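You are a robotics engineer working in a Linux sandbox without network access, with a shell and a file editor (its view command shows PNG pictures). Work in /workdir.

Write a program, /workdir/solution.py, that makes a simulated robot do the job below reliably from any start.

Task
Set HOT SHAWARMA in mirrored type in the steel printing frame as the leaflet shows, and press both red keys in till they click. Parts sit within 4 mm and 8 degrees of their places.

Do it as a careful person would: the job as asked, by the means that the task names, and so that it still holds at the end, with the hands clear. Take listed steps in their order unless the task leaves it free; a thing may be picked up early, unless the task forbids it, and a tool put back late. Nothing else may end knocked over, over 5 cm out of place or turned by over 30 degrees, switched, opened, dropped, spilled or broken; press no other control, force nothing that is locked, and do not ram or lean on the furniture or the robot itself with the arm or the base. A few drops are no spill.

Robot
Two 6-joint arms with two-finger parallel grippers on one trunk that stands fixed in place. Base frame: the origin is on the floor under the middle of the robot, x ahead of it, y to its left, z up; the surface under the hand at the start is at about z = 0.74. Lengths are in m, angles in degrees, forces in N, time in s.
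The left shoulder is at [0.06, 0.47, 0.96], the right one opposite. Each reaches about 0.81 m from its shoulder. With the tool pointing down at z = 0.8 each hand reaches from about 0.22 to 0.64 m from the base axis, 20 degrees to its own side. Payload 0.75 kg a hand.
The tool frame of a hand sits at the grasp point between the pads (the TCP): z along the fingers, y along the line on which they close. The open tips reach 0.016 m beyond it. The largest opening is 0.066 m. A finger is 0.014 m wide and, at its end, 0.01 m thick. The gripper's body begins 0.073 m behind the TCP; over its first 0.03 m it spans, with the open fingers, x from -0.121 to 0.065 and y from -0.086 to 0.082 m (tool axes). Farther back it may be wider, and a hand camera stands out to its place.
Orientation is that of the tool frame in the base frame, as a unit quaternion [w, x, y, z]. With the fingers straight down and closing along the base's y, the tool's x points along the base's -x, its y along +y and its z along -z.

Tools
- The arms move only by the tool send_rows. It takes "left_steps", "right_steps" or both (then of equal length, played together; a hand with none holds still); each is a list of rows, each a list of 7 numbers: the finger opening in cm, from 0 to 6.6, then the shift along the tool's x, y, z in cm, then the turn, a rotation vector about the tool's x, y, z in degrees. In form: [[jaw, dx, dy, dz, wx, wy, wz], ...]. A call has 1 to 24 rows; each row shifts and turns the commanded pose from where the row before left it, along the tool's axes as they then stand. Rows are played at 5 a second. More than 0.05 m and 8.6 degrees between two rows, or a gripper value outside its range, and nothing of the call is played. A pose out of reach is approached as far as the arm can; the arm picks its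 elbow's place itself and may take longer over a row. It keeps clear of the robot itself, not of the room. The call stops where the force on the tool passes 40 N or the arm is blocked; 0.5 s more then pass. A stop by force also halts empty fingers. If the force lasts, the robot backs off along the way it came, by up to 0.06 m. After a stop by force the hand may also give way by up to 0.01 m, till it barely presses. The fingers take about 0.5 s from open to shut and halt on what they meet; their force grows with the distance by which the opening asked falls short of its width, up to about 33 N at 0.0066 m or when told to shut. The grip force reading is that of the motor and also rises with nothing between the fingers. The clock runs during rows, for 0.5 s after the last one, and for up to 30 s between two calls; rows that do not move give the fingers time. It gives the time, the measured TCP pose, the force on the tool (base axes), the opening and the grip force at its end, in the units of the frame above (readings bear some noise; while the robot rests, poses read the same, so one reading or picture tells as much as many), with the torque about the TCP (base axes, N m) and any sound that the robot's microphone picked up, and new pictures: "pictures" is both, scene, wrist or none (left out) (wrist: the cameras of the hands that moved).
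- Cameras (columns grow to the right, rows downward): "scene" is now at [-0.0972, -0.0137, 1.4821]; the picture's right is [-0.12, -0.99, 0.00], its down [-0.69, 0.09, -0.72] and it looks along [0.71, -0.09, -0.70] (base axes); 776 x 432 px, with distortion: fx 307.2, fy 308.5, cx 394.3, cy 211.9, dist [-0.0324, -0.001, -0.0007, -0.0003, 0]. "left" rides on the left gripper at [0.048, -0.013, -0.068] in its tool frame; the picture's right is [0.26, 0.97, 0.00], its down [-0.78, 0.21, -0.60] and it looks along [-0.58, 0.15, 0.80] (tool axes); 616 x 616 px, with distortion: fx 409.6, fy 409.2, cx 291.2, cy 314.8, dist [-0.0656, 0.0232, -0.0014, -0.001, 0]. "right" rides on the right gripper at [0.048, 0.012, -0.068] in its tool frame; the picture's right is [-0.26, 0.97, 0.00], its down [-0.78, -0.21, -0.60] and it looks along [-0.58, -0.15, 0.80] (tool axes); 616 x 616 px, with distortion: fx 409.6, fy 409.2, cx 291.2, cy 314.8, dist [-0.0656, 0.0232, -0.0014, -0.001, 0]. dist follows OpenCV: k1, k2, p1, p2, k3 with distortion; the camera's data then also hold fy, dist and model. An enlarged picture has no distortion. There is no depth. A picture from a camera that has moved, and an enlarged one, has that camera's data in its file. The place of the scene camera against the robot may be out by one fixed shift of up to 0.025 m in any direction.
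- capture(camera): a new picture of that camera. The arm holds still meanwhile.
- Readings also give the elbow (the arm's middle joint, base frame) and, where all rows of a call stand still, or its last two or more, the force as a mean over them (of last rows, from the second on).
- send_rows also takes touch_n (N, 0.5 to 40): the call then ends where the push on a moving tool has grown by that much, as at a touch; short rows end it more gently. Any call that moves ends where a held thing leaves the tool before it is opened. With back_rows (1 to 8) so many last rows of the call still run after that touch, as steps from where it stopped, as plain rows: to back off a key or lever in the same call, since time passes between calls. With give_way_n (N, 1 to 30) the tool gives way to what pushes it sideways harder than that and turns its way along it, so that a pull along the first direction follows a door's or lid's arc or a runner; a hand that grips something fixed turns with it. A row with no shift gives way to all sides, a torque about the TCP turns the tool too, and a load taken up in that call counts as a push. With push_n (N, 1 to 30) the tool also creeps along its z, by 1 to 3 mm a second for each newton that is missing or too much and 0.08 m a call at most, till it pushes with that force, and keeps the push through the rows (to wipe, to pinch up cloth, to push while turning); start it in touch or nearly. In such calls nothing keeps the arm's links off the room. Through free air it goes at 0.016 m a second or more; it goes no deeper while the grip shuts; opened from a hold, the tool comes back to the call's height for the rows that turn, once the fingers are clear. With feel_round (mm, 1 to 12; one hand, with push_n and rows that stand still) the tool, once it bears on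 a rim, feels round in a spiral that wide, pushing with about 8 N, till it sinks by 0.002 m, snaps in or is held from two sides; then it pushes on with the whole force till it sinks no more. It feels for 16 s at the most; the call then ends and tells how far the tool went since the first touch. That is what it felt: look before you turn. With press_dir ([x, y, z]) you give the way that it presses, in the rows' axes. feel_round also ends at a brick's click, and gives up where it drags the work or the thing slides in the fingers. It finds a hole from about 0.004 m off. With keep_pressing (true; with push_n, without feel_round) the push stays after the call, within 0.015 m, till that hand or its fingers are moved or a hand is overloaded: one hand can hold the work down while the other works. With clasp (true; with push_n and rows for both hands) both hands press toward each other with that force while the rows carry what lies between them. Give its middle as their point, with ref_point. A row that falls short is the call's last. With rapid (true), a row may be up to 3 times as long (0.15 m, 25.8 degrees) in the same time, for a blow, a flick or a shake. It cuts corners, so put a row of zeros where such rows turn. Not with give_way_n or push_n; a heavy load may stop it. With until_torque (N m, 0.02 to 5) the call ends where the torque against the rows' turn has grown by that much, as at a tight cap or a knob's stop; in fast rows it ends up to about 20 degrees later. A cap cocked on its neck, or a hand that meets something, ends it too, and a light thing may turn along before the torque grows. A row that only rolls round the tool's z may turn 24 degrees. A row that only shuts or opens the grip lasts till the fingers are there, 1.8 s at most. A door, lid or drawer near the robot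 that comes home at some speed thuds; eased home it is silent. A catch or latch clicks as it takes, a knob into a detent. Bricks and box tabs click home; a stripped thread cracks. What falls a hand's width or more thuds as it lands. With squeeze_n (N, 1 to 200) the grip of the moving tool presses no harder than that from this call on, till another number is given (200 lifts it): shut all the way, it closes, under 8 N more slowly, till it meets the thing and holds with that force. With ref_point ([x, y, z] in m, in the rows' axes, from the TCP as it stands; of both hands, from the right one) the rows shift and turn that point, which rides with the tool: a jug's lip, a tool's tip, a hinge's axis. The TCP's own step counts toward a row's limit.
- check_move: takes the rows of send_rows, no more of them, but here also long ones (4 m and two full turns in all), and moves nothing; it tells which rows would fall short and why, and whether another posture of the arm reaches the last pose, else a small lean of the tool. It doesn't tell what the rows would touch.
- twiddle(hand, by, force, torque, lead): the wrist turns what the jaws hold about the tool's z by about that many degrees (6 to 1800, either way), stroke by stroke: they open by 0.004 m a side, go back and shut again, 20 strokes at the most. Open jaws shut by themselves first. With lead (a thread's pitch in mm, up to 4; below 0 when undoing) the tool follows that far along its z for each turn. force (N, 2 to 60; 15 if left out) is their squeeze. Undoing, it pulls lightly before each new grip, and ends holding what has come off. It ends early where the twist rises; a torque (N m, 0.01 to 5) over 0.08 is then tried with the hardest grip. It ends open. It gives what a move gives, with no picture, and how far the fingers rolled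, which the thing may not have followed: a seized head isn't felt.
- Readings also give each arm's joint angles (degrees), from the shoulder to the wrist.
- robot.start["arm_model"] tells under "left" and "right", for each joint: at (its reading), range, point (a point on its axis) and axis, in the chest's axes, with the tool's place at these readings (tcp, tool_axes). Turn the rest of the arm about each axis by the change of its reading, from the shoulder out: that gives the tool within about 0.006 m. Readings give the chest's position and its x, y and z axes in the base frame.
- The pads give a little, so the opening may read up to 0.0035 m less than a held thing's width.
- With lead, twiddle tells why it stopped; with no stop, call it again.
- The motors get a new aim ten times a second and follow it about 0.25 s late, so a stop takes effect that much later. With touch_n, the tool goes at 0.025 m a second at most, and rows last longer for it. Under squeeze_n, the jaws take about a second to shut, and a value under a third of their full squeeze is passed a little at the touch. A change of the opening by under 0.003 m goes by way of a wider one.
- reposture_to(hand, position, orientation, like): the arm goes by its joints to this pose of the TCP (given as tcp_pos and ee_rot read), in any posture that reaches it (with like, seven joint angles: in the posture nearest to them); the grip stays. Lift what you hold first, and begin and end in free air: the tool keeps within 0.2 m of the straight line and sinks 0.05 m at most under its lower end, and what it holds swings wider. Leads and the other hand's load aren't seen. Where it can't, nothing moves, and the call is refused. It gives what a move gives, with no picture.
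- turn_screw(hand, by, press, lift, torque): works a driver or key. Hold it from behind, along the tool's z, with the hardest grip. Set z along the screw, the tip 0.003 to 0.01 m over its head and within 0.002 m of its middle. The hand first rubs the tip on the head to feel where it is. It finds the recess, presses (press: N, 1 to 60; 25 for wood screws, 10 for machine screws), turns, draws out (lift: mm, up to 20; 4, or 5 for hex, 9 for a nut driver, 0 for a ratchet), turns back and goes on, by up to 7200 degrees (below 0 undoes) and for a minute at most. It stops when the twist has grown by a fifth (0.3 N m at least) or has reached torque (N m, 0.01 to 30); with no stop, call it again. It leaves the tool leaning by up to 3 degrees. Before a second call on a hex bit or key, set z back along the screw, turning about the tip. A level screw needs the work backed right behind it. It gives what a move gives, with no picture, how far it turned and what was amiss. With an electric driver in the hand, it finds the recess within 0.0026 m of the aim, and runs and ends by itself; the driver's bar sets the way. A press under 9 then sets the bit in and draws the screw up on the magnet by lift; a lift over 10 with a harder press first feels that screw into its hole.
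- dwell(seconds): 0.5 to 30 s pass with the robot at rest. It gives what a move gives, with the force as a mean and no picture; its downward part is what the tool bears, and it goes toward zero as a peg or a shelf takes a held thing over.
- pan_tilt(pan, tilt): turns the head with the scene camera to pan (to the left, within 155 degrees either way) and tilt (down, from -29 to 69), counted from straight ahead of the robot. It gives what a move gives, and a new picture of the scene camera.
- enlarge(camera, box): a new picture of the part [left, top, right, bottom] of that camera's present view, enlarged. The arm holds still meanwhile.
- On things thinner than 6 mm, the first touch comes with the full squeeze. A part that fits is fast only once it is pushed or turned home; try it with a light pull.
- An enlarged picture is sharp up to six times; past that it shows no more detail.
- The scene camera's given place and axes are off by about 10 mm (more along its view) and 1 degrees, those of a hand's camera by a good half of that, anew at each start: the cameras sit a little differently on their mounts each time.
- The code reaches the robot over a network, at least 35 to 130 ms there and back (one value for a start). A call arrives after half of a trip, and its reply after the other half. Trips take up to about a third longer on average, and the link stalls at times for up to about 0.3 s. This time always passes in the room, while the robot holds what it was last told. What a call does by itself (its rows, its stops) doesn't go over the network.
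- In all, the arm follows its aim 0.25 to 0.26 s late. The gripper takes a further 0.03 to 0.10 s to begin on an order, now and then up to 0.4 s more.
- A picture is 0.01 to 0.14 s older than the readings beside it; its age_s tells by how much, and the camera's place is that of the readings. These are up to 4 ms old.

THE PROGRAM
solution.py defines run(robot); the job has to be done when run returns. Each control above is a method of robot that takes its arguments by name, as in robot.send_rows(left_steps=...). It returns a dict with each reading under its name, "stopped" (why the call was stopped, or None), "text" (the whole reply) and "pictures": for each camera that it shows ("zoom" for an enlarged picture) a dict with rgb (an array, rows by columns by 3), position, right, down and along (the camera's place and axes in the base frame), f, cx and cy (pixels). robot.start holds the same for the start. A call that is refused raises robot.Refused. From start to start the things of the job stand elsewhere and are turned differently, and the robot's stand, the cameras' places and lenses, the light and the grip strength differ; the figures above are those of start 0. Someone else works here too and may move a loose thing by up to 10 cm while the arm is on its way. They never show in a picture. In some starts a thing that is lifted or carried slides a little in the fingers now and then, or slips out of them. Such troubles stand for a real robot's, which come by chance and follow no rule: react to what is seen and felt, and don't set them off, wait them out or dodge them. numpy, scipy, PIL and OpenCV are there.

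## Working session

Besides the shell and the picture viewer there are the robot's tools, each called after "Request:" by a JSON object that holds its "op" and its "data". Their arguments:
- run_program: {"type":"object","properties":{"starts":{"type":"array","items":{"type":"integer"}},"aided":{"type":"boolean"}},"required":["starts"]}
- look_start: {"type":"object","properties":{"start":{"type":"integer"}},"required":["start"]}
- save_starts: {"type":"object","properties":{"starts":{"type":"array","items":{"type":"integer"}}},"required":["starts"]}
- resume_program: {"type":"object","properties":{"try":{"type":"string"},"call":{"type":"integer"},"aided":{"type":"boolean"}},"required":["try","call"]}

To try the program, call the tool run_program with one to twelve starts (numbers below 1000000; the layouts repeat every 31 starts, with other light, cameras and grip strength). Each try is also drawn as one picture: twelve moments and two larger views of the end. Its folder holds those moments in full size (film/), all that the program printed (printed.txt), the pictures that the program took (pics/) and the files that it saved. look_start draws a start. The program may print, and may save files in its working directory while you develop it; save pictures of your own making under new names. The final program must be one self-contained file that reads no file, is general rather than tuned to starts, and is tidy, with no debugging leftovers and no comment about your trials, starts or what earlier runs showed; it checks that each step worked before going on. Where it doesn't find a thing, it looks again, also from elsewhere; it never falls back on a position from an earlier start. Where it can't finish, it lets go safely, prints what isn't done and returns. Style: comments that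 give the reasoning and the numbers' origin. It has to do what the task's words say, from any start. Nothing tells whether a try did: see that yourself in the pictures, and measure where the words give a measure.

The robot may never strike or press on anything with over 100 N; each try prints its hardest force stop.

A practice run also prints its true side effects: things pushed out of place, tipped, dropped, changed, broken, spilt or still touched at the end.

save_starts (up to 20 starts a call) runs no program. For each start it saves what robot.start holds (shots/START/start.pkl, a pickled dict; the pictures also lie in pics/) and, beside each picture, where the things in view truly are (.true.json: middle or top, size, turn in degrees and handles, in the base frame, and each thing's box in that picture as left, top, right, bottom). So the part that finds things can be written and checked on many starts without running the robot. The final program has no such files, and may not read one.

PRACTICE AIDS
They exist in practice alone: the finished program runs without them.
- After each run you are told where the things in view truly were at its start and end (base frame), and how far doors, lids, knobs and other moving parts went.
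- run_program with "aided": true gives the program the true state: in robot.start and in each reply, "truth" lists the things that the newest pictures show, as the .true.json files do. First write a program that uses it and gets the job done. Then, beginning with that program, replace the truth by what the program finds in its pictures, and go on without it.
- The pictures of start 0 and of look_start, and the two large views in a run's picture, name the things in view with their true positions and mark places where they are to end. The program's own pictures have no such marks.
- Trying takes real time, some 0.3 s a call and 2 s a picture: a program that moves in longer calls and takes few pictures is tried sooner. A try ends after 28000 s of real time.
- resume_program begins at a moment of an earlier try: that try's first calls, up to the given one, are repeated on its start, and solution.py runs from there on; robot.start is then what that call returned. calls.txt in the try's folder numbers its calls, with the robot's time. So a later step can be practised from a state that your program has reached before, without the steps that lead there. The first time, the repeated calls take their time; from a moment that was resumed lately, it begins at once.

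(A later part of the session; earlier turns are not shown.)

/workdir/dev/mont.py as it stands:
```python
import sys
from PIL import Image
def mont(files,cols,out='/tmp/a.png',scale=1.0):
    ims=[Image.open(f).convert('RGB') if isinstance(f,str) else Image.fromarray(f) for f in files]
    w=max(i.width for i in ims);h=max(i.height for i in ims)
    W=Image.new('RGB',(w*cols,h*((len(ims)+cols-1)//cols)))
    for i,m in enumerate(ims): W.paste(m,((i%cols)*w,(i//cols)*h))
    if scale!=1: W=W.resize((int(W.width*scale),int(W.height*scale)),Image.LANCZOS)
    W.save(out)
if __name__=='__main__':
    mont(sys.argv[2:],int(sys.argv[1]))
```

```bash
cd /workdir; cat src/h_plan.py src/g_stray.py src/g_space.py
```

```text
# ----------------------------------------------------------------------------
# Choosing an arm, a grasp and a way. Costs are 0 for what is easy and infinite for
# what cannot be done; setting a part down to grip it anew costs 8.
# ----------------------------------------------------------------------------

MIDDLE = np.array([0.41, 0.0, TABLE])    # where both hands work best


class Place:
    """Where a part belongs, in the frame's axes, and the places of its line."""

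    def __init__(self, name, T, line):
        self.name, self.T, self.line = name, T, line
        self.before = line[-1] if line else None
        self.part = None    # once it is filled: the part's pose as last seen, in the frame's axes
        self.locked = False
        self.failed = []    # what has been tried on it in vain

    def gap(self):
        """How far the part stands short of being packed against the closed end."""
        return self.T[0, 3] - self.part[0, 3]


def leaflet():
    """The places in the leaflet's order. Lines are filled from the end without the red marks."""
    lines = []
    for y, names in ((LINE_Y, ["spit", *"HOT", "spit", "key"]), (-LINE_Y, [*"SHAWARMA", "key"])):
        line, x = [], BED_HALF[0]
        for name in names:
            # Both spits turn their thick end to the word between them.
            yaw = np.pi if name == "spit" and not line else 0.0
            line.append(Place(name, shift(x - SIZE[name][0] / 2, y, BED) @ spin(z=yaw), line))
            x -= SIZE[name][0]
        lines.append(line)
    return [Place("bar", shift(z=BED), []), *lines[0][:-1], *lines[1][:-1], lines[0][-1], lines[1][-1]]


class Grasp:
    """A pinch from above, with the hand turned by `quarter` right angles against the part: even
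    ones take it across the line, as the frame demands. A `tilt` in the plane of the pads gains reach,
    and a `roll` across it some more. The pinch may be moved `aside` along the part, and where
    room is short it is made `tight`: narrow, and one or two steps higher. A part that has
    fallen over is taken by what is its top in that `stance`."""
    TILTS = np.arange(-15, 46, 5) * DEG

    def __init__(self, arm, name, quarter, tilt, aside=0.0, tight=0, roll=0.0, stance=STANCES[0]):
        self.arm, self.name, self.quarter, self.tilt, self.roll = arm, name, quarter, tilt, roll
        self.kind = (arm.side, quarter, np.sign(aside), tight, np.sign(roll))
        axes = stance @ spin(z=quarter * np.pi / 2)
        length, width, top = SIZE[name] @ np.abs(axes[:3, :3])
        self.width = width + (name in TYPE) * abs(axes[2, 1]) * (FACE - SHOULDER)
        self.opening = min(self.width + (6 if tight else 12) * MM + 6 * MM * abs(roll), WIDEST)
        self.lie = np.eye(4)    # the part's pose, from a spot on the table, when it is let go there
        self.cost = (tilt / (20 * DEG)) ** 2 + 15 * (aside / length) ** 2 + 3 * tight + abs(roll) / (4 * DEG)
        # Held by its top 9.5 mm, a block sinks almost to the bed before the fingertips meet the rim.
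        # A leaning pad's lower corner keeps that height, and the middle of what it covers keeps its place.
        height = top - (9.5 - 2.5 * tight) * MM + PAD_HALF * abs(np.sin(tilt))
        tip = shift(z=SIZE[name][2] / 2) @ axes @ shift(aside + (top - height) / 2 * np.tan(tilt), 0, height - top / 2)
        self.tool, self.squared = (tip @ spin(x=r) @ hand_pose((0, 0, 0), 0, (0, -tilt, 0)) @ shift(*-TIP)
                                   for r in (roll, 0))    # in the part's axes; a light part turns square with the pads

    @classmethod
    def for_frame(cls, arms, name):
        """The grasps that can set a part in its line, with the pads 2.5 mm clear of the block before it."""
        grasps = []
        for arm, quarter, tilt in itertools.product(arms, (0, 2), cls.TILTS):
            plain = cls(arm, name, quarter, tilt)
            asides = {(quarter - 1) * np.cos(yaw) * np.clip(plain.overhang(spin(z=yaw)) + 2.5 * MM, 0, SIZE[name][0] / 2 - 1.5 * MM)
                      for yaw in facings(name)}
            grasps += [cls(arm, name, quarter, tilt, aside) for aside in sorted(asides)]
        return grasps

    @classmethod
    def any_way(cls, arms, name):
        """All grasps that can lift a part."""
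        kinds = list(itertools.product((0, -1, 1), (0, 1), (0,)))
        if name != "bar":
            kinds += itertools.product((0, -1), (0,), (-20, -10, 10, 20))
        return [cls(arm, name, quarter, tilt, aside * min(SIZE[name][quarter % 2] / 4, 25 * MM), tight, roll * DEG)
                for arm, quarter, tilt, (aside, tight, roll) in itertools.product(arms, range(0, 4, 1 + (name == "bar")), cls.TILTS, kinds)]

    @classmethod
    def righting(cls, arms, thing):
        """Grasps for a part that lies anyhow. Camera and bracket let the hand lean from -30 to 45 degrees
        over the table; swung from the one to the other, it tips the part so far that it falls onto its next side."""
        name, grasps = thing.name, []
        stance = max(STANCES, key=lambda stance: (thing.T @ stance)[2, 2])
        leans = [(tilt, tilt) for tilt in range(-30, 46, 15)] + [(45, -30), (-30, 45)]
        for arm, quarter, (tilt, lean), aside, tight in itertools.product(arms, range(4), leans, (0, -1, 1), range(3)):
            grasp = cls(arm, name, quarter, tilt * DEG, aside * (30 if name == "bar" else 4) * MM, tight, stance=stance)
            lie = hand_pose((0, 0, 0), 0, (0, -lean * DEG, 0)) @ inv(grasp.tool)
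            points = apply(lie, corners(name))
            grasp.lie = shift(*-points.mean(0)[:2], -points[:, 2].min()) @ lie
            grasp.cost += 25 * (1 - round(abs(lie[2, 2]) if name == "bar" else lie[2, 2]))
            if grasp.width < WIDEST - 6 * MM:
                grasps.append(grasp)
        return grasps

    def load(self):
        return apply(inv(self.tool), box_corners(*corners(self.name)[[0, -1]], 9 if self.name == "bar" else 3))

    def pad_sides(self):
        """Points along both edges of a pad, from its tip up, in the part's axes."""
        return apply(self.tool, TIP + [(x, 0, -back * MM) for x in (-PAD_HALF, PAD_HALF) for back in range(20)])

    def overhang(self, facing):
        """How far the pads stand out over the part's leading side, as far up as a neighbour would reach."""
        pads = apply(facing, self.pad_sides())
        return pads[pads[:, 2] < SHOULDER - 1 * MM, 0].max(initial=-1) - SIZE[self.name][0] / 2


def facings(name):
    return (0, np.pi) if name in SAME_BOTH_WAYS else (0,)


class Entry:
    """How a held part goes into a slot with less play than the arm has scatter. It is rolled so that
    one edge hangs lower; that edge dips into the slot, well clear of its walls, and is brought
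    sideways against one of them; there the part goes down and rights itself. Little slides under
    load, for the soft arm would stick. The bar is also pitched, to find one notch before the other.

    Steps are (x, y, z) of the part's underside from its place in mm, x towards the end that it is
    to touch and y towards its low side, then the shares of the full roll and pitch. A step of 3 mm
    in x or y feels for a wall; later steps count from where that was met."""

    def __init__(self, place, grasp, yaw, side):
        self.place, self.grasp, self.side = place, grasp, side
        self.facing = pose(place.T[:3, :3]) @ spin(z=yaw)
        bar = place.name == "bar"
        self.end = -np.sign((self.facing @ grasp.tool)[0, 0]) if bar else 1    # of the bar, the end in view
        self.roll, self.pitch = (15 * DEG, 3 * DEG) if bar else (11 * DEG, 0)
        # Pushing against the loose bar widens the slot.
        self.cost = 3.0 * (side * place.T[1, 3] > 0) + (grasp.tilt / (14 * DEG)) ** 2
        self.cost += np.interp(self.overhang() / MM, (-2.4, -1, -0.9), (0, 5, np.inf))

    def overhang(self):
        """Pads that stand out over the block before would land on it, or pinch it too."""
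        return self.grasp.overhang(self.facing) if self.place.before else -1.0

    def last_height(self):
        """How high the part still is when the fingertips are 2 mm over the rim."""
        tips = self.grasp.pad_sides()[:, 2].min()
        return 1.5 if self.place.name == "bar" else max((RIM - BED - tips) / MM + 2, 1.5)

    def steps(self):
        """The rim stands 12 mm over the bed; the low edge hangs 3 mm under the middle, the bar's 2 mm."""
        x, z = -7 - (max(self.place.before.gap() / MM, 0) if self.place.before else 0), self.last_height()
        if self.place.name == "bar":
            return [(-3.3, -4, 20, 1, 1), (-3.3, -4, 14, 1, 1), (3, -4, 14, 1, 1), (0.5, -4, 10, 1, 0), (0, 3, 10, 1, 0),
                    (-0.3, 0, 8, 0.75, 0), (-0.6, 0, z, 0, 0)]
        if self.place.name == "key":
            # Its slot is short as well, so it goes down along the last block.
            return [(x, -4, 18, 1, 0), (3, -4, 17, 1, 0), (0.5, -4, 11, 1, 0), (0, 3, 11, 1, 0),
                    (-0.3, 0, 7, 0.8, 0), (-0.8, 0, z, 0, 0)]
        return [(x, -4, 19, 1, 0), (x, -4, 11, 1, 0), (x, 3, 11, 1, 0), (x, 0, max(z, 7), 0.8, 0), (x, 0, z, 0, 0), (3, 0, z, 0, 0)]

    def tool(self, frame, x, y, z, rolled=0, pitched=0):
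        return (frame @ shift(*self.place.T[:3, 3]) @ shift(self.end * x * MM, self.side * y * MM, z * MM)
                @ spin(x=-self.side * self.roll * rolled) @ spin(y=self.end * self.pitch * pitched) @ self.facing @ self.grasp.tool)

    def where(self, frame):
        part = inv(frame) @ self.grasp.arm.tool @ inv(self.grasp.tool)
        return (part[:3, 3] - self.place.T[:3, 3]) * (self.end, self.side, 1) / MM


def strain(arm, T):
    """How awkward a pose of the tool is for the arm."""
    spare, bend = np.divide(arm.chain.margins(T), DEG)
    if not 2 < spare < 75 or bend < -10 or T[2, 2] > -np.cos(52 * DEG):
        return np.inf
    twist = abs(arm.chain.bearing(T)[1]) / DEG
    return np.inf if twist > 160 else (max(16 - spare, 0) / 6) ** 2 + (max(15 - bend, 0) / 8) ** 2 + (max(twist - 135, 0) / 20) ** 2


def crowding(relief, T, opening=None):
    """How near the hand comes to other things; the fingers count if their opening is given."""
    fingers, body = (apply(T, points) for points in hand_points(opening or 0.0))
    cost = np.interp(relief.leeway(body), (0, 5 * MM, 20 * MM), (np.inf, 6, 0))
    cost += sum(price for margin, over, price in ((5, 1, np.inf), (10, 5, 5), (20, 12, 1))
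                if relief.headroom(body, margin * MM).min() < over * MM)
    # Clutter is mostly lower than the map has it, so the fingers may feel their way down at its edge.
    for margin, price in ((0, 12), (2.5, 8), (5, 3)) if opening else ():
        share = np.mean(relief.headroom(fingers, margin * MM) < 0)
        cost += np.inf if margin == 0 and share > 0.15 else price * (share > 0) * (1 + 10 * share)
    return cost


def picks(grasps, thing, relief, tried):
    """Those of the grasps that can take a thing from where it is, with their costs. What has been `tried` there in vain costs more."""
    failed = [kind for at, kind in tried if np.linalg.norm(at - thing.middle) < 15 * MM]
    costs = {g: g.cost + strain(g.arm, thing.T @ g.tool) + 6 * failed.count(g.kind) for g in grasps}
    costs = {g: cost + crowding(relief, thing.T @ g.tool, g.opening) for g, cost in costs.items() if cost < np.inf}
    return {g: cost for g, cost in costs.items() if cost < np.inf}


def best_entry(grasp, place, frame, relief):
    best = (np.inf, None)
    for yaw, side in itertools.product(facings(place.name), (-1, 1)):
        entry = Entry(place, grasp, yaw, side)
        poses = [entry.tool(frame, -4, -4, 12, 1), entry.tool(frame, 2, 2, 3)]
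        cost = entry.cost + 2 * max(strain(grasp.arm, T) for T in poses)
        if cost < best[0]:
            best = min(best, (cost + max(crowding(relief, T) for T in poses), entry), key=lambda o: o[0])
    return best


def best_rest(firsts, seconds, near, relief):
    """Where on the bare table one of the first grasps can leave a part for one of the second.
    Both are given with their costs; the answer is the cost, the first grasp and the part's pose."""
    def few(costs):
        kinds = {}
        for grasp in sorted(costs, key=costs.get):
            kinds.setdefault((grasp.arm, grasp.quarter, round(grasp.lie[2, 2])), (costs[grasp], grasp))
        return list(kinds.values())

    def rate(grasps, T):
        return [(cost + strain(g.arm, T @ g.lie @ g.squared), g) for cost, g in grasps]

    firsts, seconds = few(firsts), few(seconds)
    spots = Grid((0.25, -0.33), (0.56, 0.3), 0.02).points(TABLE + MM).reshape(-1, 3)
    spots = spots[relief.headroom(spots, 22 * MM) > 0]
    options = []
    for spot, yaw in itertools.product(spots[::len(spots) // 70 + 1], np.arange(0, 360, 30) * DEG):
        T = on_table(*spot[:2], yaw)
        then, second = min(rate(seconds, T), key=lambda o: o[0], default=(np.inf, None))
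        options += [(cost + then + 6 * np.linalg.norm(spot - near), first, second, T) for cost, first in rate(firsts, T)]
    best = (np.inf, None, None)
    for cost, first, second, T in sorted(options, key=lambda o: o[0]):
        if cost < best[0] and relief.headroom(apply(T @ first.lie @ first.tool, first.load()) + MM * UP, 10 * MM).min() > 0:
            cost += sum(crowding(relief, T @ g.lie @ g.squared, g.opening) for g in (first, second))
            best = min(best, (cost, first, T @ first.lie), key=lambda o: o[0])
    return best


def best_stroke(arms, thing, ways, relief):
    """How to draw an edge of the closed fingertips 23 mm over a part's top, in one of these directions and
    towards free room: the cost, the arm, and the tool's first and last pose in the part's axes."""
    core = apply(thing.T, box_corners(*corners(thing.name, -2 * MM)[[0, -1]], 9) + 2 * MM * UP)
    top = np.r_[thing.middle[:2], apply(thing.T, corners(thing.name))[:, 2].max()]
    options = []
    for way, whim in zip(ways, np.random.default_rng().random(len(ways)) * 3):    # so that a second try differs from the first
        move = spin(z=way)[:3, 0] * 23 * MM
        price = sum(50 * np.mean(relief.headroom(core + move * share, 0) < 0) for share in (0.3, 0.6, 1, 1.4))
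        price += whim + 40 * (np.linalg.norm(top + move - MIDDLE) - np.linalg.norm(top - MIDDLE))
        for arm, half, tilt in itertools.product(arms, (0, np.pi), (-15, 15, 30, 45)):
            T = shift(*top) @ spin(z=way + half) @ hand_pose((0, 0, 0), 0, (0, -tilt * DEG, 0)) @ shift(*-TIP) @ shift(-np.sign(tilt) * PAD_HALF)
            ends = np.array([T, shift(*move) @ T])
            cost = price + abs(tilt) / 15 + sum(strain(arm, P) + crowding(relief, shift(z=2 * MM) @ P, 1 * MM) for P in ends)
            options.append((cost, arm, inv(thing.T) @ ends))
    return min(options, key=lambda o: o[0])


def route(arm, goal, relief, load):
    """Poses from where the tool is to the goal, high enough for hand and load to clear everything
    by 12 mm. Near a leaflet the hand may have to draw back before it turns."""
    start = arm.tool
    hand = np.vstack([*hand_points(max(arm.opening, round(arm.width, 2))), *load])
    best = (np.inf, None)
    for back in (0, 0.05, 0.1, 0.16):
        stops = [start] + [shift(x=-np.clip(T[0, 3] - 0.38, 0, back)) @ T for T in (start, goal)] + [goal]
        poses = [start] + [T for a, b in zip(stops, stops[1:]) for T in arm.chain.way(a, b, 0.015)]
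        points = np.array([apply(T, hand) for T in poses])
        lift, leeway = np.clip(12 * MM - relief.headroom(points, 10 * MM).min(), 0, 0.15), relief.leeway(points)
        cost = lift + 0.1 * back + 20 * max(0, min(leeway[0], leeway[-1], 0.02) - leeway.min() - 3 * MM)
        if cost < best[0]:
            best = (cost, [shift(z=lift) @ T for T in stops] + [goal])
    return best[1]


# ----------------------------------------------------------------------------
# Parts that have fallen. They may lie any way up or lean on something, so each is
# found as the pose that best explains the colours that the known things do not.
# ----------------------------------------------------------------------------

STANCES = [spin(x=k * np.pi / 2) for k in range(4)] + [spin(y=k * np.pi / 2) for k in (-1, 1)]


@functools.cache
def ink(name):
    """The letter in cells of 0.5 mm, with its middle at cell (60, 60)."""
    layers = [(np.array(outline) * MM, float(k == 0)) for k, outline in enumerate(TYPE[name][1:])]
    return stencil(layers, 0, 0.5 * MM, 29.9 * MM) > 0.5


def cast(name, box, poses, eye, rays):
    """For one of a part's boxes in each of these poses: how far along each ray it is met, and the colour there."""
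    low, high, colour = box
    axes = np.float32(poses[:, :3, :3].transpose(2, 0, 1))
    start = (axes * np.float32(eye - poses[:, :3, 3])).sum(-1, keepdims=True)
    along = axes @ rays.T + np.float32(1e-9)
    a, b = ((np.float32(corner)[:, None, None] - start) / along for corner in (low, high))
    entries = np.minimum(a, b)
    depth = entries.max(0)
    depth[depth >= np.maximum(a, b).min(0)] = np.inf
    colours = np.full(depth.shape, colour, np.int8)
    if name in TYPE:
        face = np.nonzero((entries[2] == depth) & (along[2] < 0))
        x, y = (np.int32((start[k, face[0], 0] + along[k][face] * depth[face]) / (0.5 * MM) + 60.5) for k in (0, 1))
        colours[face] = np.where(ink(name)[y, x], GREY, WOOD)
    return depth, colours


class Clue:
    """What a picture tells of a missing part: where its colour shows on a patch of the table without
    a reason, and, along the rays near there, the colours that it shows and those that it should."""

    def __init__(self, name, view, grid, things, clutter):
        points = grid.points(TABLE + 15 * MM).reshape(-1, 3)
        eye, rays, pixels = view.T[:3, 3], np.float32(points - view.T[:3, 3]), view.pixels(points)
        columns, rows = np.int32(np.clip(pixels + 0.5, 0, view.size - 1)).T
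        seen = np.select([view.wood, view.red, view.yellow, view.table], [WOOD, RED, YELLOW, BARE], GREY)[rows, columns]
        valid = view.inside(pixels) & (view.hidden[rows, columns] == 0)
        for z in LEVELS:
            valid &= clutter.headroom(eye + rays * (z - eye[2]) / rays[:, 2:], 2.5 * MM) > 0
        depth, known = (TABLE - eye[2]) / rays[:, 2], np.full(len(rays), BARE)
        for thing in things:
            for box in boxes(thing.name):
                (near,), (colour,) = cast(thing.name, box, thing.T[None], eye, rays)
                known, depth = np.where(near < depth, colour, known), np.minimum(near, depth)
        own, glare = boxes(name)[0][2], view.glare[rows, columns]
        seen[glare], known[glare & (known != BARE)] = own, own    # glare may be of any part, or of the steel
        self.odd = np.float32(valid & (seen == own) & (known != own)).reshape(len(grid.ys), -1)
        valid &= cv2.GaussianBlur(self.odd, (0, 0), 5 * MM / grid.cell).ravel() > 0.04
        self.name, self.grid, self.eye = name, grid, eye
        self.rays, self.seen, self.known, self.depth = rays[valid], seen[valid], known[valid], depth[valid]

    def spots(self):
        """The three likeliest places at the most."""
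        blur, least = (0.03, 0.08) if self.name == "bar" else (0.007, 0.2)
        odd = cv2.GaussianBlur(self.odd, (0, 0), blur / self.grid.cell)
        peaks = np.argwhere((odd > least) & (odd == cv2.dilate(odd, np.ones((15, 15)))))
        return [np.array([self.grid.xs[j], self.grid.ys[i], TABLE]) for i, j in sorted(peaks, key=lambda p: -odd[tuple(p)])[:3]]

    def tally(self, poses):
        """For each pose: the rays that would meet the part, those that show it, and those that the known things explain."""
        depth, colours = cast(self.name, boxes(self.name)[0], poses, self.eye, self.rays)
        met = depth < self.depth
        return np.array([met.sum(1), (met & (colours == self.seen)).sum(1), (met & (self.known == self.seen)).sum(1)])


def locate(name, spot, clues, relief):
    """The pose of a part near a spot: guesses of every stance climb in random steps, and the worst drop out."""
    random, centre = np.random.default_rng(0), shift(z=SIZE[name][2] / 2)
    core = box_corners(*corners(name, -2 * MM)[[0, -1]], 3) * (1, 1, 0.9) + 2 * MM * UP

    def tally(middles):
        return sum(clue.tally(middles @ inv(centre)) for clue in clues)

    def merit(middles):
        _, explained, known = tally(middles)
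        room = relief.headroom((middles @ inv(centre) @ np.c_[core, np.ones(len(core))].T)[:, :3].transpose(0, 2, 1), 0)
        # A part neither sinks into things nor floats over them.
        return explained - known - 10 * (np.maximum(-room, 0).mean(1) + np.maximum(room.min(1) - 4 * MM, 0) / 3) / MM

    guesses = [shift(*spot) @ spin(z=yaw) @ stance for stance in STANCES for yaw in np.arange(0, 360, 30) * DEG]
    guesses = np.array([shift(z=-relief.headroom(apply(T @ inv(centre), core), 0).min()) @ T for T in guesses])
    merits = merit(guesses)
    for keep, size in ((72, 6), (72, 4), (36, 3), (24, 2), (12, 1.5), (6, 1), (3, 0.5)):
        best = np.argsort(-merits)[:keep]
        guesses, merits = guesses[best], merits[best]
        for _ in range(1000 // keep):
            steps = random.normal(size=(keep, 6)) * (random.random((keep, 6)) < 0.5) * size * np.repeat([MM, 2.5 * DEG], 3)
            tries = guesses.copy()
            tries[:, :3, 3] += steps[:, :3] * (1 + 2 * (name == "bar"))
            tries[:, :3, :3] = Rotation.from_rotvec(steps[:, 3:]).as_matrix() @ guesses[:, :3, :3]
            new = merit(tries)
            guesses[new > merits], merits = tries[new > merits], np.maximum(new, merits)
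    middle = guesses[merits.argmax()]
    shown, explained, known = tally(middle[None])[:, 0]
    log("locate", name, middle[:3, 3] / MM, middle[:3, 2] * 10, shown, explained, known)
    if explained > 0.7 * shown and explained - known > 0.2 * shown > 50:
        return middle @ inv(centre)


def ribbing(view, T):
    """How clearly the top of a key shows three ribs, 8 mm apart, against the grain between them:
    over 4 if it has them, under 2 if it is plain, and None if it is out of sight."""
    top = fit_near(view, model("key"), [T], spread(1.5, 3))[0] @ shift(z=SIZE["key"][2])
    pixels = view.pixels(apply(top, Grid((-4 * MM, -12 * MM), (4 * MM, 11.9 * MM), 0.25 * MM).points(0)))
    eye, (columns, rows) = apply(inv(top), view.T[:3, 3]), np.float32(pixels).transpose(2, 0, 1)
    if eye[2] > 0.2 * np.linalg.norm(eye) and view.inside(pixels).all() and not view.hidden[np.int32(rows), np.int32(columns)].any():
        profile = np.log(cv2.remap(np.float32(view.rgb).sum(-1), columns, rows, cv2.INTER_LINEAR).mean(1) + 12)
        thirds = (gaussian_filter1d(profile, 1) - gaussian_filter1d(profile, 4)).reshape(3, -1)
        return thirds[:, 8:24].mean(0).std() / (np.c_[thirds[1:, :5], thirds[:-1, -5:]].std() + 1e-4)


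def way_up(name, T, views):
    """Colours do not tell how a key or the bar is rolled: of the one the ribs do, of the other the edges."""
    centre = shift(z=SIZE[name][2] / 2)
    if name == "key":
        return max((T, T @ centre @ spin(x=np.pi) @ inv(centre)),
                   key=lambda T: max(filter(None, (ribbing(view, T) for view in views)), default=3))
    if name == "bar":
        return max((T @ centre @ spin(x=roll * DEG - np.arctan2(T[2, 1], T[2, 2])) @ inv(centre) for roll in (0, 90, 45, -45)),
                   key=lambda T: sum(fit_near(view, model(name), [T], spread(1.5, 1))[1].share for view in views))
    return T


# ----------------------------------------------------------------------------
# Free space
# ----------------------------------------------------------------------------

STAND_X, STAND_TOP = 0.17, 0.832    # front edge and top of the plate that carries the arms
LEVELS = TABLE + np.arange(3, 48, 6) * MM    # the middles of the map's layers


@functools.cache
def hand_points(opening):
    """Points on the fingers, and on the rest of the hand: the fingers' rail, the bracket
    behind it, the camera in front of it and the wrist (tool's axes)."""
    sections = [(back * MM, PAD_HALF, PAD_THICK) for back in (0, 7, 14)] + list(np.array([(24, 12, 12), (40, 19, 18), (60, 25, 32)]) * MM)
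    fingers = [TIP + (x, side * (opening / 2 + y), -back) for back, half, thick in sections
               for side in (-1, 1) for x in np.linspace(-half, half, 4) for y in np.linspace(0, thick, 3)]
    body = [*itertools.product(np.linspace(-0.038, 0.038, 6), np.linspace(-0.086, 0.086, 13), (-0.073, -0.11)),
            *itertools.product(np.linspace(-0.121, -0.05, 6), np.linspace(-0.034, 0.034, 6), (-0.073, -0.13)),
            *itertools.product((0.052, 0.07), np.linspace(-0.03, 0.03, 5), (-0.055,)),
            *box_corners((-0.04, -0.04, -0.24), (0.04, 0.04, -0.16))]
    return np.array(fingers), np.array(body)


class Space:
    """How high things stand on the table. Clutter of unknown shape is taken to fill all room,
    up to 48 mm, through which no camera has yet seen bare table."""

    def __init__(self):
        self.grid = Grid(FIELD[0] - 0.15, FIELD[1] + 0.15, 2.5 * MM)
        self.solid = np.ones((len(LEVELS), len(self.grid.ys), len(self.grid.xs)), bool)
        self.tall = np.zeros(self.solid.shape[1:], bool)

    def beneath(self, points):
        hull = cv2.convexHull(np.int32(np.round(self.grid.cells(points) * 16)))
        return cv2.fillConvexPoly(np.zeros(self.tall.shape, np.uint8), hull, 1, shift=4) > 0

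    def footprint(self, thing, margin):
        return self.beneath(apply(thing.T, corners(thing.name, margin)))

    def carve(self, view, things):
        """Clears the room in front of bare table, and in front of and round the known parts."""
        depth = np.where(cv2.erode(np.uint8(view.table), np.ones((3, 3))), np.inf, 0)
        for thing in things:
            seen = apply(inv(view.T) @ thing.T, corners(thing.name, 1.5 * MM))
            if seen[:, 2].min() > 0.02:
                covered = view.cover(np.zeros_like(view.hidden), seen, 2) > 0
                depth[covered] = np.maximum(depth[covered], seen[:, 2].mean() + (0.1 if thing.name in ("frame", "bar") else 0.005))
            self.solid[:, self.footprint(thing, 4 * MM)] = False
        depth[view.hidden > 0] = 0
        for solid, z in zip(self.solid, LEVELS):
            seen = apply(inv(view.T), self.grid.points(z)[solid])
            pixels = view.project(seen)
            free = view.inside(pixels) & (seen[:, 2] > 0.02)
            free[free] = seen[free, 2] < depth[np.int32(pixels[free, 1] + 0.5), np.int32(pixels[free, 0] + 0.5)]
            solid[solid.copy()] = ~free

    def note_leaflets(self, view):
        """A leaflet stands up at the back: a white sheet that hides the table to its far edge."""
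        paper = np.uint8(view.plan(view.white, self.grid, TABLE) > 0.5) * (self.grid.xs > 0.52)
        paper = cv2.morphologyEx(paper, cv2.MORPH_CLOSE, np.ones((7, 7)))
        paper = cv2.morphologyEx(paper, cv2.MORPH_OPEN, np.ones((25, 3)))
        patches = cv2.connectedComponents(paper)[1]
        paper = np.isin(patches, patches[:, self.grid.xs > 0.82]) & (paper > 0)
        self.tall |= np.maximum.accumulate(paper, axis=1)


class Relief:
    """The table's height map with these things on it."""

    def __init__(self, space, things):
        self.grid, self.grown = space.grid, {}
        top = np.float32(np.cumprod(space.solid, 0).sum(0) * 6 * MM)
        self.top = cv2.morphologyEx(top, cv2.MORPH_OPEN, np.ones((3, 3))) + np.float32(TABLE)
        x, y = np.meshgrid(self.grid.xs, self.grid.ys)
        self.top[x < STAND_X] = STAND_TOP
        self.top[np.hypot(x - 0.06, np.abs(y) - 0.47) < 0.12] = 0.92    # the arms' own feet
        for thing in things:
            for low, high, _ in boxes(thing.name):
                points = apply(thing.T, box_corners(low, high))
                where = space.beneath(points)
                self.top[where] = np.maximum(self.top[where], points[:, 2].max())
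        outside, inside = (cv2.distanceTransform(np.uint8(m), cv2.DIST_L2, 3) for m in (~space.tall, space.tall))
        self.leaflets = (np.minimum(outside, 100) - inside) * self.grid.cell

    def read(self, image, points):
        cells = np.int32(np.clip(self.grid.cells(points) + 0.5, 0, np.array(image.shape[::-1]) - 1))
        return image[cells[..., 1], cells[..., 0]]

    def headroom(self, points, margin):
        """The height of each point over anything within `margin` to its sides."""
        size = 2 * round(margin / self.grid.cell) + 1
        if size not in self.grown:
            self.grown[size] = cv2.dilate(self.top, cv2.getStructuringElement(cv2.MORPH_ELLIPSE, (size, size)))
        return points[..., 2] - self.read(self.grown[size], points)

    def leeway(self, points):
        """The least distance of the points from a leaflet. It leans back by 25 to 30 degrees; 22 are counted on."""
        return self.read(self.leaflets, points - (points[..., 2:] - TABLE) * (0.4, 0, 0)).min(-1)
```

```bash
cd /workdir; cat runs/028_start63/log.txt | cut -c1-220; cat runs/028_start63/printed.txt | tail -30
```

```text
frame #1 f 0.66/308 [-0.5 -2.6 -1.5 -0.2  0.  -0.4]
survey [346.4 -33.6 740. ] AAAEHHMNORSTWbkkss
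frame #2 f 0.66/308 [-1.8 -2.4 -2.2 -0.2  0.1 -0.4]
survey [334.6 -26.3 740. ] AAAEHHMNORSTWbkkss
saved cal call 55
plan bar 0.3 ('right', 0) 0.0 0 0.0 0.0 0.0
pick #3 bar 1.00/99 [ 2.9  2.4 -1.  -0.1 -0.   0.1]
DROP bar
Trouble: tumbled
TROUBLE [ 365.5 -186.8  866.9]
frame #4 f 0.67/308 [-1.8 -2.3 -2.3 -0.2  0.1 -0.4]
survey [334.6 -26.3 740. ] AAAEHHMNORSTWbkkss
plan bar 0.3 ('right', 0) 0.0 0 0.0 0.0 0.0
pick #5 bar 1.00/85 [ 2.9  2.2 -1.2  0.1  0.   0. ]
WOULD INSERT bar
held #6 bar 1.00/35 [-0.1  0.  -1.  -0.1  0.2  0.1]
end #7
plan key 0.9 ('left', 2) -1.0 0 0.0 0.0 0.0
pick #8 key 0.99/76 [ 0.   0.8 -1.   0.1 -0.   0.5]
DROP key
Trouble: tumbled
TROUBLE [424.   40.2 860. ]
frame #9 f 0.66/308 [-1.8 -2.3 -2.3 -0.2  0.1 -0.5]
survey [334.6 -26.3 740. ] AAAEHHMNORSTWbkkss
plan key 4.2 ('right', 2) -1.0 0 15.0 0.0 1.1
pick #10 key 1.00/76 [-1.5 -0.3  0.1 -0.   0.1 -0.4]
WOULD INSERT key
held #11 key 1.00/42 [ 0.9  0.2  0.8 -0.   0.5 -0. ]
end #12
plan key 2.6 ('right', 2) -1.0 0 10.0 0.0 0.5
pick #13 key 0.99/76 [-1.5  0.4 -0.7 -0.   0.1  0.2]
DROP key
Trouble: tumbled
TROUBLE [416.9  -0.5 852. ]
frame #14 f 0.66/308 [-1.8 -2.3 -2.2 -0.2  0.1 -0.4]
survey [334.6 -26.3 740. ] AAAEHHMNORSTWbkkss
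plan key 2.2 ('right', 0) -1.0 0 10.0 0.0 0.5
pick #15 key 0.53/76 [-0.6 -2.7  0.2 -0.1  0.   2.9]
Trouble: the key does not stand as it seemed to
TROUBLE [440.5 -25.1 808.7]
after trouble #16
frame #17 f 0.66/308 [-1.8 -2.3 -2.2 -0.2  0.1 -0.4]
survey [334.6 -26.3 740. ] AAAEHHMNORSTWbkss
locate key [445.1 -19.9 746.7] [-5.1 -8.6 -0.9] 1001 840 70
stray #18 True
fetch key 26.6 (('right', 2, np.float64(0.0), 0, np.float64(0.0)), 14.999999999999998, array([ 400., -170.,  747.]), array([-1., -0.,  0.]))
pick #19 key 0.75/76 [ 1.  -0.8 -2.5 -1.5 -1.6  3.3]
held #20 key 1.00/42 [-1.9  0.3 -1.   0.3 -0.5  0.3]
after trouble #21
frame #22 f 0.65/308 [-1.8 -2.4 -2.2 -0.2  0.1 -0.5]
survey [334.6 -26.3 740. ] AAAEHHMNORSTWbkkss
plan key 2.2 ('right', 0) -1.0 0 10.0 0.0 0.5
pick #23 key 0.61/76 [ 1.   1.7 -0.8  0.1  0.1 -0.2]
Trouble: the key does not stand as it seemed to
TROUBLE [ 374.7 -167.   813. ]
frame #24 f 0.66/308 [-1.8 -2.4 -2.2 -0.2  0.1 -0.5]
survey [334.6 -26.3 740. ] AAAEHHMNORSTWbkss
locate key [ 388.5 -169.7  745.4] [-10.   -0.1   1. ] 1052 964 25
stray #25 True
fetch key 5.3 (('right', 0, np.float64(0.0), 0, np.float64(0.0)), -29.999999999999996, array([ 392.2, -171.3,  741.8]), array([-0.2,  0.1,  1. ]))
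pick #26 key 0.96/76 [-1.  -1.5 -2.5  1.5 -3.  -3.2]
held #27 key 0.95/40 [ 4.1 -0.4  1.2  0.5 -3.7 -0.2]
after trouble #28
frame #29 f 0.66/308 [-1.8 -2.4 -2.2 -0.2  0.1 -0.5]
survey [334.6 -26.3 740. ] AAAEHHMNORSTWbkss
locate key [ 396.3 -175.1  748.6] [ -0.2  -0.2 -10. ] 952 870 18
stray #30 True
plan key 1.9 ('right', 2) -1.0 0 10.0 0.0 0.5
pick #31 key 0.99/76 [-0.5 -0.6 -1.4 -0.1  0.   0.8]
WOULD INSERT key
held #32 key 1.00/43 [-0.8  0.   0.8 -0.3  1.7 -0.5]
end #33
plan bar 0.3 ('right', 0) 0.0 0 0.0 0.0 0.0
pick #34 bar 0.96/103 [ 3.4 -2.5 -0.8 -0.1  0.  -0.2]
DROP bar
Trouble: tumbled
TROUBLE [ 434.2 -201.8  868.8]
frame #35 f 0.66/308 [-1.8 -2.3 -2.3 -0.2  0.1 -0.4]
survey [334.6 -26.2 740. ] AAAEHHMNORSTWbkkss
plan bar 0.3 ('right', 0) 0.0 0 0.0 0.0 0.0
pick #36 bar 0.99/101 [ 3.  -2.4 -1.1 -0.2  0.   0. ]
WOULD INSERT bar
held #37 bar 1.00/37 [-0.  -0.   0.3 -0.   0.2 -0.1]
end #38
plan key 2.2 ('right', 0) -1.0 0 10.0 0.0 0.5
pick #39 key 1.00/76 [ 2.1 -0.  -0.8  0.  -0.  -0.4]
DROP key
Trouble: tumbled
TROUBLE [489.4 -68.6 861.5]
frame #40 f 0.66/308 [-1.8 -2.4 -2.2 -0.2  0.1 -0.4]
survey [334.6 -26.3 740. ] AAAEHHMNORSTWbkss
locate key [510.6 -86.6 754.2] [ 8.3 -5.6  0. ] 860 762 23
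stray #41 True
fetch key 4.5 (('right', 3, np.float64(0.0), 0, np.float64(0.0)), -29.999999999999996, array([427.4,  10. , 743.9]), array([0.3, 0. , 1. ]))
pick #42 key 0.91/76 [-1.   1.4 -0.5 -2.3 -0.3  1.2]
held #43 key 0.92/12 [ 0.   2.2  0.8  0.2 -0.2 -0. ]
after trouble #44
frame #45 f 0.66/308 [-1.8 -2.4 -2.2 -0.2  0.1 -0.4]
survey [334.6 -26.3 740. ] AAAEHHMNORSTWbkkss
plan key 2.0 ('left', 2) -1.0 0 10.0 0.0 0.5
pick #46 key 1.00/76 [-1.6 -0.2 -1.1  0.  -0.   0.3]
WOULD INSERT key
held #47 key 1.00/41 [ 0.9 -0.2  0.8 -0.   1.  -0.1]
end #48
time 608.1216268539429
left []
```

View /workdir/runs/028_start63/film.png

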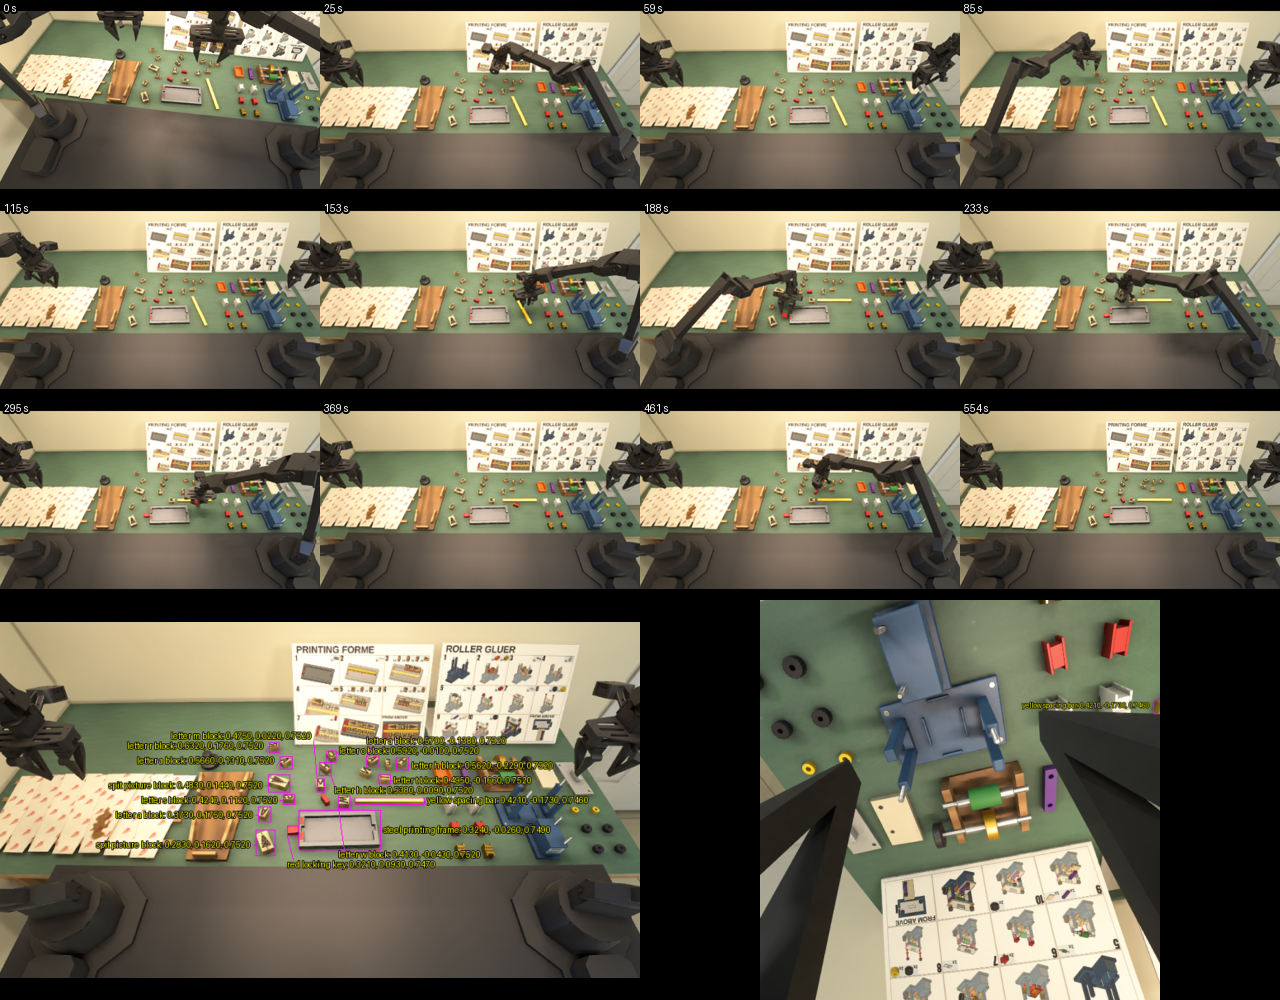

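```bash
cd /workdir; python3 dev/mont.py 3 runs/028_start63/v039.jpg runs/028_start63/s041.jpg runs/028_start63/v042.jpg runs/028_start63/v044.jpg runs/028_start63/v038.jpg runs/028_start63/v048.jpg; ls runs/028_start63/*.txt runs/028_start63/*.json 2>/dev/null
```

```text
runs/028_start63/calls.txt
runs/028_start63/log.txt
runs/028_start63/printed.txt
```

View /tmp/a.png

```text
read_image /tmp/a.png failed: ret.returncode=1, ret.stderr=b'convert: the picture is 7872x1232 pixels; each side may be at most 4096\n'
```

```bash
cd /workdir; cat dev/mont.py; cat dev/dbg.py; python3 dev/mont.py 3 runs/028_start63/v039.jpg runs/028_start63/v042.jpg runs/028_start63/v044.jpg runs/028_start63/v038.jpg runs/028_start63/v048.jpg
```

```text
import sys
from PIL import Image
def mont(files,cols,out='/tmp/a.png',scale=1.0):
    ims=[Image.open(f).convert('RGB') if isinstance(f,str) else Image.fromarray(f) for f in files]
    w=max(i.width for i in ims);h=max(i.height for i in ims)
    W=Image.new('RGB',(w*cols,h*((len(ims)+cols-1)//cols)))
    for i,m in enumerate(ims): W.paste(m,((i%cols)*w,(i//cols)*h))
    if scale!=1: W=W.resize((int(W.width*scale),int(W.height*scale)),Image.LANCZOS)
    W.save(out)
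if __name__=='__main__':
    mont(sys.argv[2:],int(sys.argv[1]))


import pickle,time,re
np.set_printoptions(suppress=True,linewidth=200,precision=1)
U=np.r_[[MM]*3,[DEG]*3]
PICS=[0];TRACE=[]
def _draw(im,view,name,T,col):
    E=(model(name) if isinstance(name,str) else name)(inv(T)[:3,3]);Q=apply(T,E[:,:3]);u=view.project(Q[Q[:,2]>.015]);u=u[view.inside(u)]
    for x in u: im[int(round(x[1])),int(round(x[0]))]=col
import builtins,io
def print(*a,**k):
    k.pop('flush',0)
    with open('log.txt','a') as f: builtins.print(*a,**k,file=f)
def log(tag,*a):
    out=[]
    if tag=='+': TRACE.append(a[0]);return
    if tag=='steps': a=(*TRACE,*a);TRACE.clear()
    if tag=='stray':
        PICS[0]+=1;ims=[]
        pickle.dump((a[2],a[3],[(t.name,t.T) for t in a[4]],np.packbits(a[5].solid),[(cv2.imencode('.png',v.rgb)[1],v.T,v.f,v.centre,v.dist,np.packbits(v.hidden)) for v in a[0]]),open('s%03d.pkl'%PICS[0],'wb'))
        for v in a[0]:
            im=v.rgb.copy()
            if a[1]: _draw(im,v,a[1].name,inv(v.T)@a[1].T,(0,255,255))
            ims.append(cv2.copyMakeBorder(im,0,776-im.shape[0],0,776-im.shape[1],0)[:616])
        cv2.imwrite('s%03d.jpg'%PICS[0],np.hstack([ims[0]]+[i[:,:616] for i in ims[1:]])[...,::-1],[1,92]);print('stray #%d'%PICS[0],bool(a[1]));return
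    if a and isinstance(a[0],View):
        v=a[0]
        if not hasattr(v,'n'): PICS[0]+=1;v.n=PICS[0];v.im=v.rgb.copy()
        out.append('#%d'%v.n)
        if len(a)>=5:
            name,T,fit,T0=a[1:5];_draw(v.im,v,name,inv(v.T)@T,(0,255,255));name=name if isinstance(name,str) else name.__closure__[1].cell_contents if hasattr(name,'__closure__') else 'f';pickle.dump((tag,name,T,T0,fit.share,v.T,v.given,np.packbits(v.hidden),v.n),open('fits.pkl','ab'))
            out+=[name,'%.2f/%d'%(fit.share,fit.count),twist_of(inv(T0)@T)/U];a=a[5:]
        else: a=a[1:]
        cv2.imwrite('v%03d.jpg'%v.n,v.im[...,::-1],[1,92])
    for x in a:
        if isinstance(x,dict):
            m=[l for l in x['text'].split('\n') if re.search('sound|heard|click|thud|short',l,re.I)]
            if m: out.append(m)
        elif x is not None: out.append('%.1f'%x if isinstance(x,float) else x)
    if tag or out: print(tag,*out,flush=True)
def calls(robot):
    class W:
        n=0
        def __getattr__(s,k):
            x=getattr(robot,k)
            if k in('start','Refused'): return x
            def f(**kw):
                W.n+=1;return x(**kw)
            return f
    return W()
def save(job,name):
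    r=job.robot
    for o in (job,job.head,*job.arms): o.robot=None
    w=job.head.whole;job.head.whole=None
    def enc(o): return o
    d=dict(arms=[(a.errors,a.seat,a.lead,a.q,a.opening,a.width,a.chain.__dict__) for a in job.arms],head=job.head.errors,things=[(t.name,t.T) for t in job.things],frame=job.frame.T,solid=np.packbits(job.space.solid),tall=np.packbits(job.space.tall),parts=[p.part for p in job.places],busy=job.busy and job.busy.side,whole=dict(rgb=w.rgb[:,:,:]*0+100,f=w.f[0],fy=w.f[1],cx=w.centre[0],cy=w.centre[1],dist=w.dist,right=w.given[:3,0],down=w.given[:3,1],along=w.given[:3,2],position=w.given[:3,3]))
    import zlib
    open(name+'.st','wb').write(zlib.compress(pickle.dumps(d)))
    job.head.whole=w
    for o in (job,job.head,*job.arms): o.robot=r
    print('saved',name,'call',type(r).n)
def restore(robot,blob):
    import zlib,base64
    d=pickle.loads(zlib.decompress(base64.b64decode(blob)))
    job=Job.__new__(Job);job.robot=robot;job.arms=[]
    for side,(e,seat,lead,q,o,w,ch) in zip(('right','left'),d['arms']):
        a=Arm.__new__(Arm);a.robot,a.side,a.errors,a.seat,a.lead,a.q,a.opening,a.width=robot,side,e,seat,lead,q,o,w
        a.clicks=0;a.chain=Chain.__new__(Chain);a.chain.__dict__.update(dict(lengths=np.array([.3062,.3]),lowest=8.78*DEG));a.chain.__dict__.update(ch);job.arms.append(a)
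    job.head=Head.__new__(Head);job.head.robot=robot;job.head.errors=d['head'];job.head.whole=View(d['whole'])
    job.places=leaflet()
    for p,x in zip(job.places,d['parts']): p.part=x
    job.things=[Thing(*t) for t in d['things']];job.frame=Thing('frame',d['frame']);job.space=Space()
    for k in('solid','tall'):
        x=getattr(job.space,k);x[:]=np.unpackbits(d[k])[:x.size].reshape(x.shape)
    job.calibrated=job.checked=True;job.tried=[];job.doubted=[];job.faults=[];job.held=None;job.busy=next((a for a in job.arms if a.side==d['busy']),None)
    return job

def tname(n):
    if n.startswith('letter'): return n.split()[1].upper()
    return {'steel printing frame':'frame','yellow spacing bar':'bar','spit picture block':'spit','red locking key':'key'}.get(n)
def judge(robot):
    r=robot.capture(camera='scene');t=r.get('truth')
    if not t: return
    t=t['things'] if isinstance(t,dict) else t
    P=[(tname(x['name']),shift(*x['centre'])@spin(z=x['yaw']*DEG)) for x in t]
    F=next(T for n,T in P if n=='frame')@shift(z=-.009);out=[]
    for p in leaflet():
        c=[inv(p.T)@inv(F)@T for n,T in P if n==p.name]
        if not c: out.append(p.name+' unseen');continue
        T=min(c,key=lambda T:np.linalg.norm(T[:2,3]));d=T[:3,3]/MM-(0,0,{'bar':6,'key':10}.get(p.name,12));a=wrap(yaw_of(T),np.pi if p.name in SAME_BOTH_WAYS else 2*np.pi)/DEG
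        if abs(d).max()>2 or abs(a)>3: out.append('%s %s %.0f'%(p.name,d.round(1),a))
    print('JUDGE',out)
```

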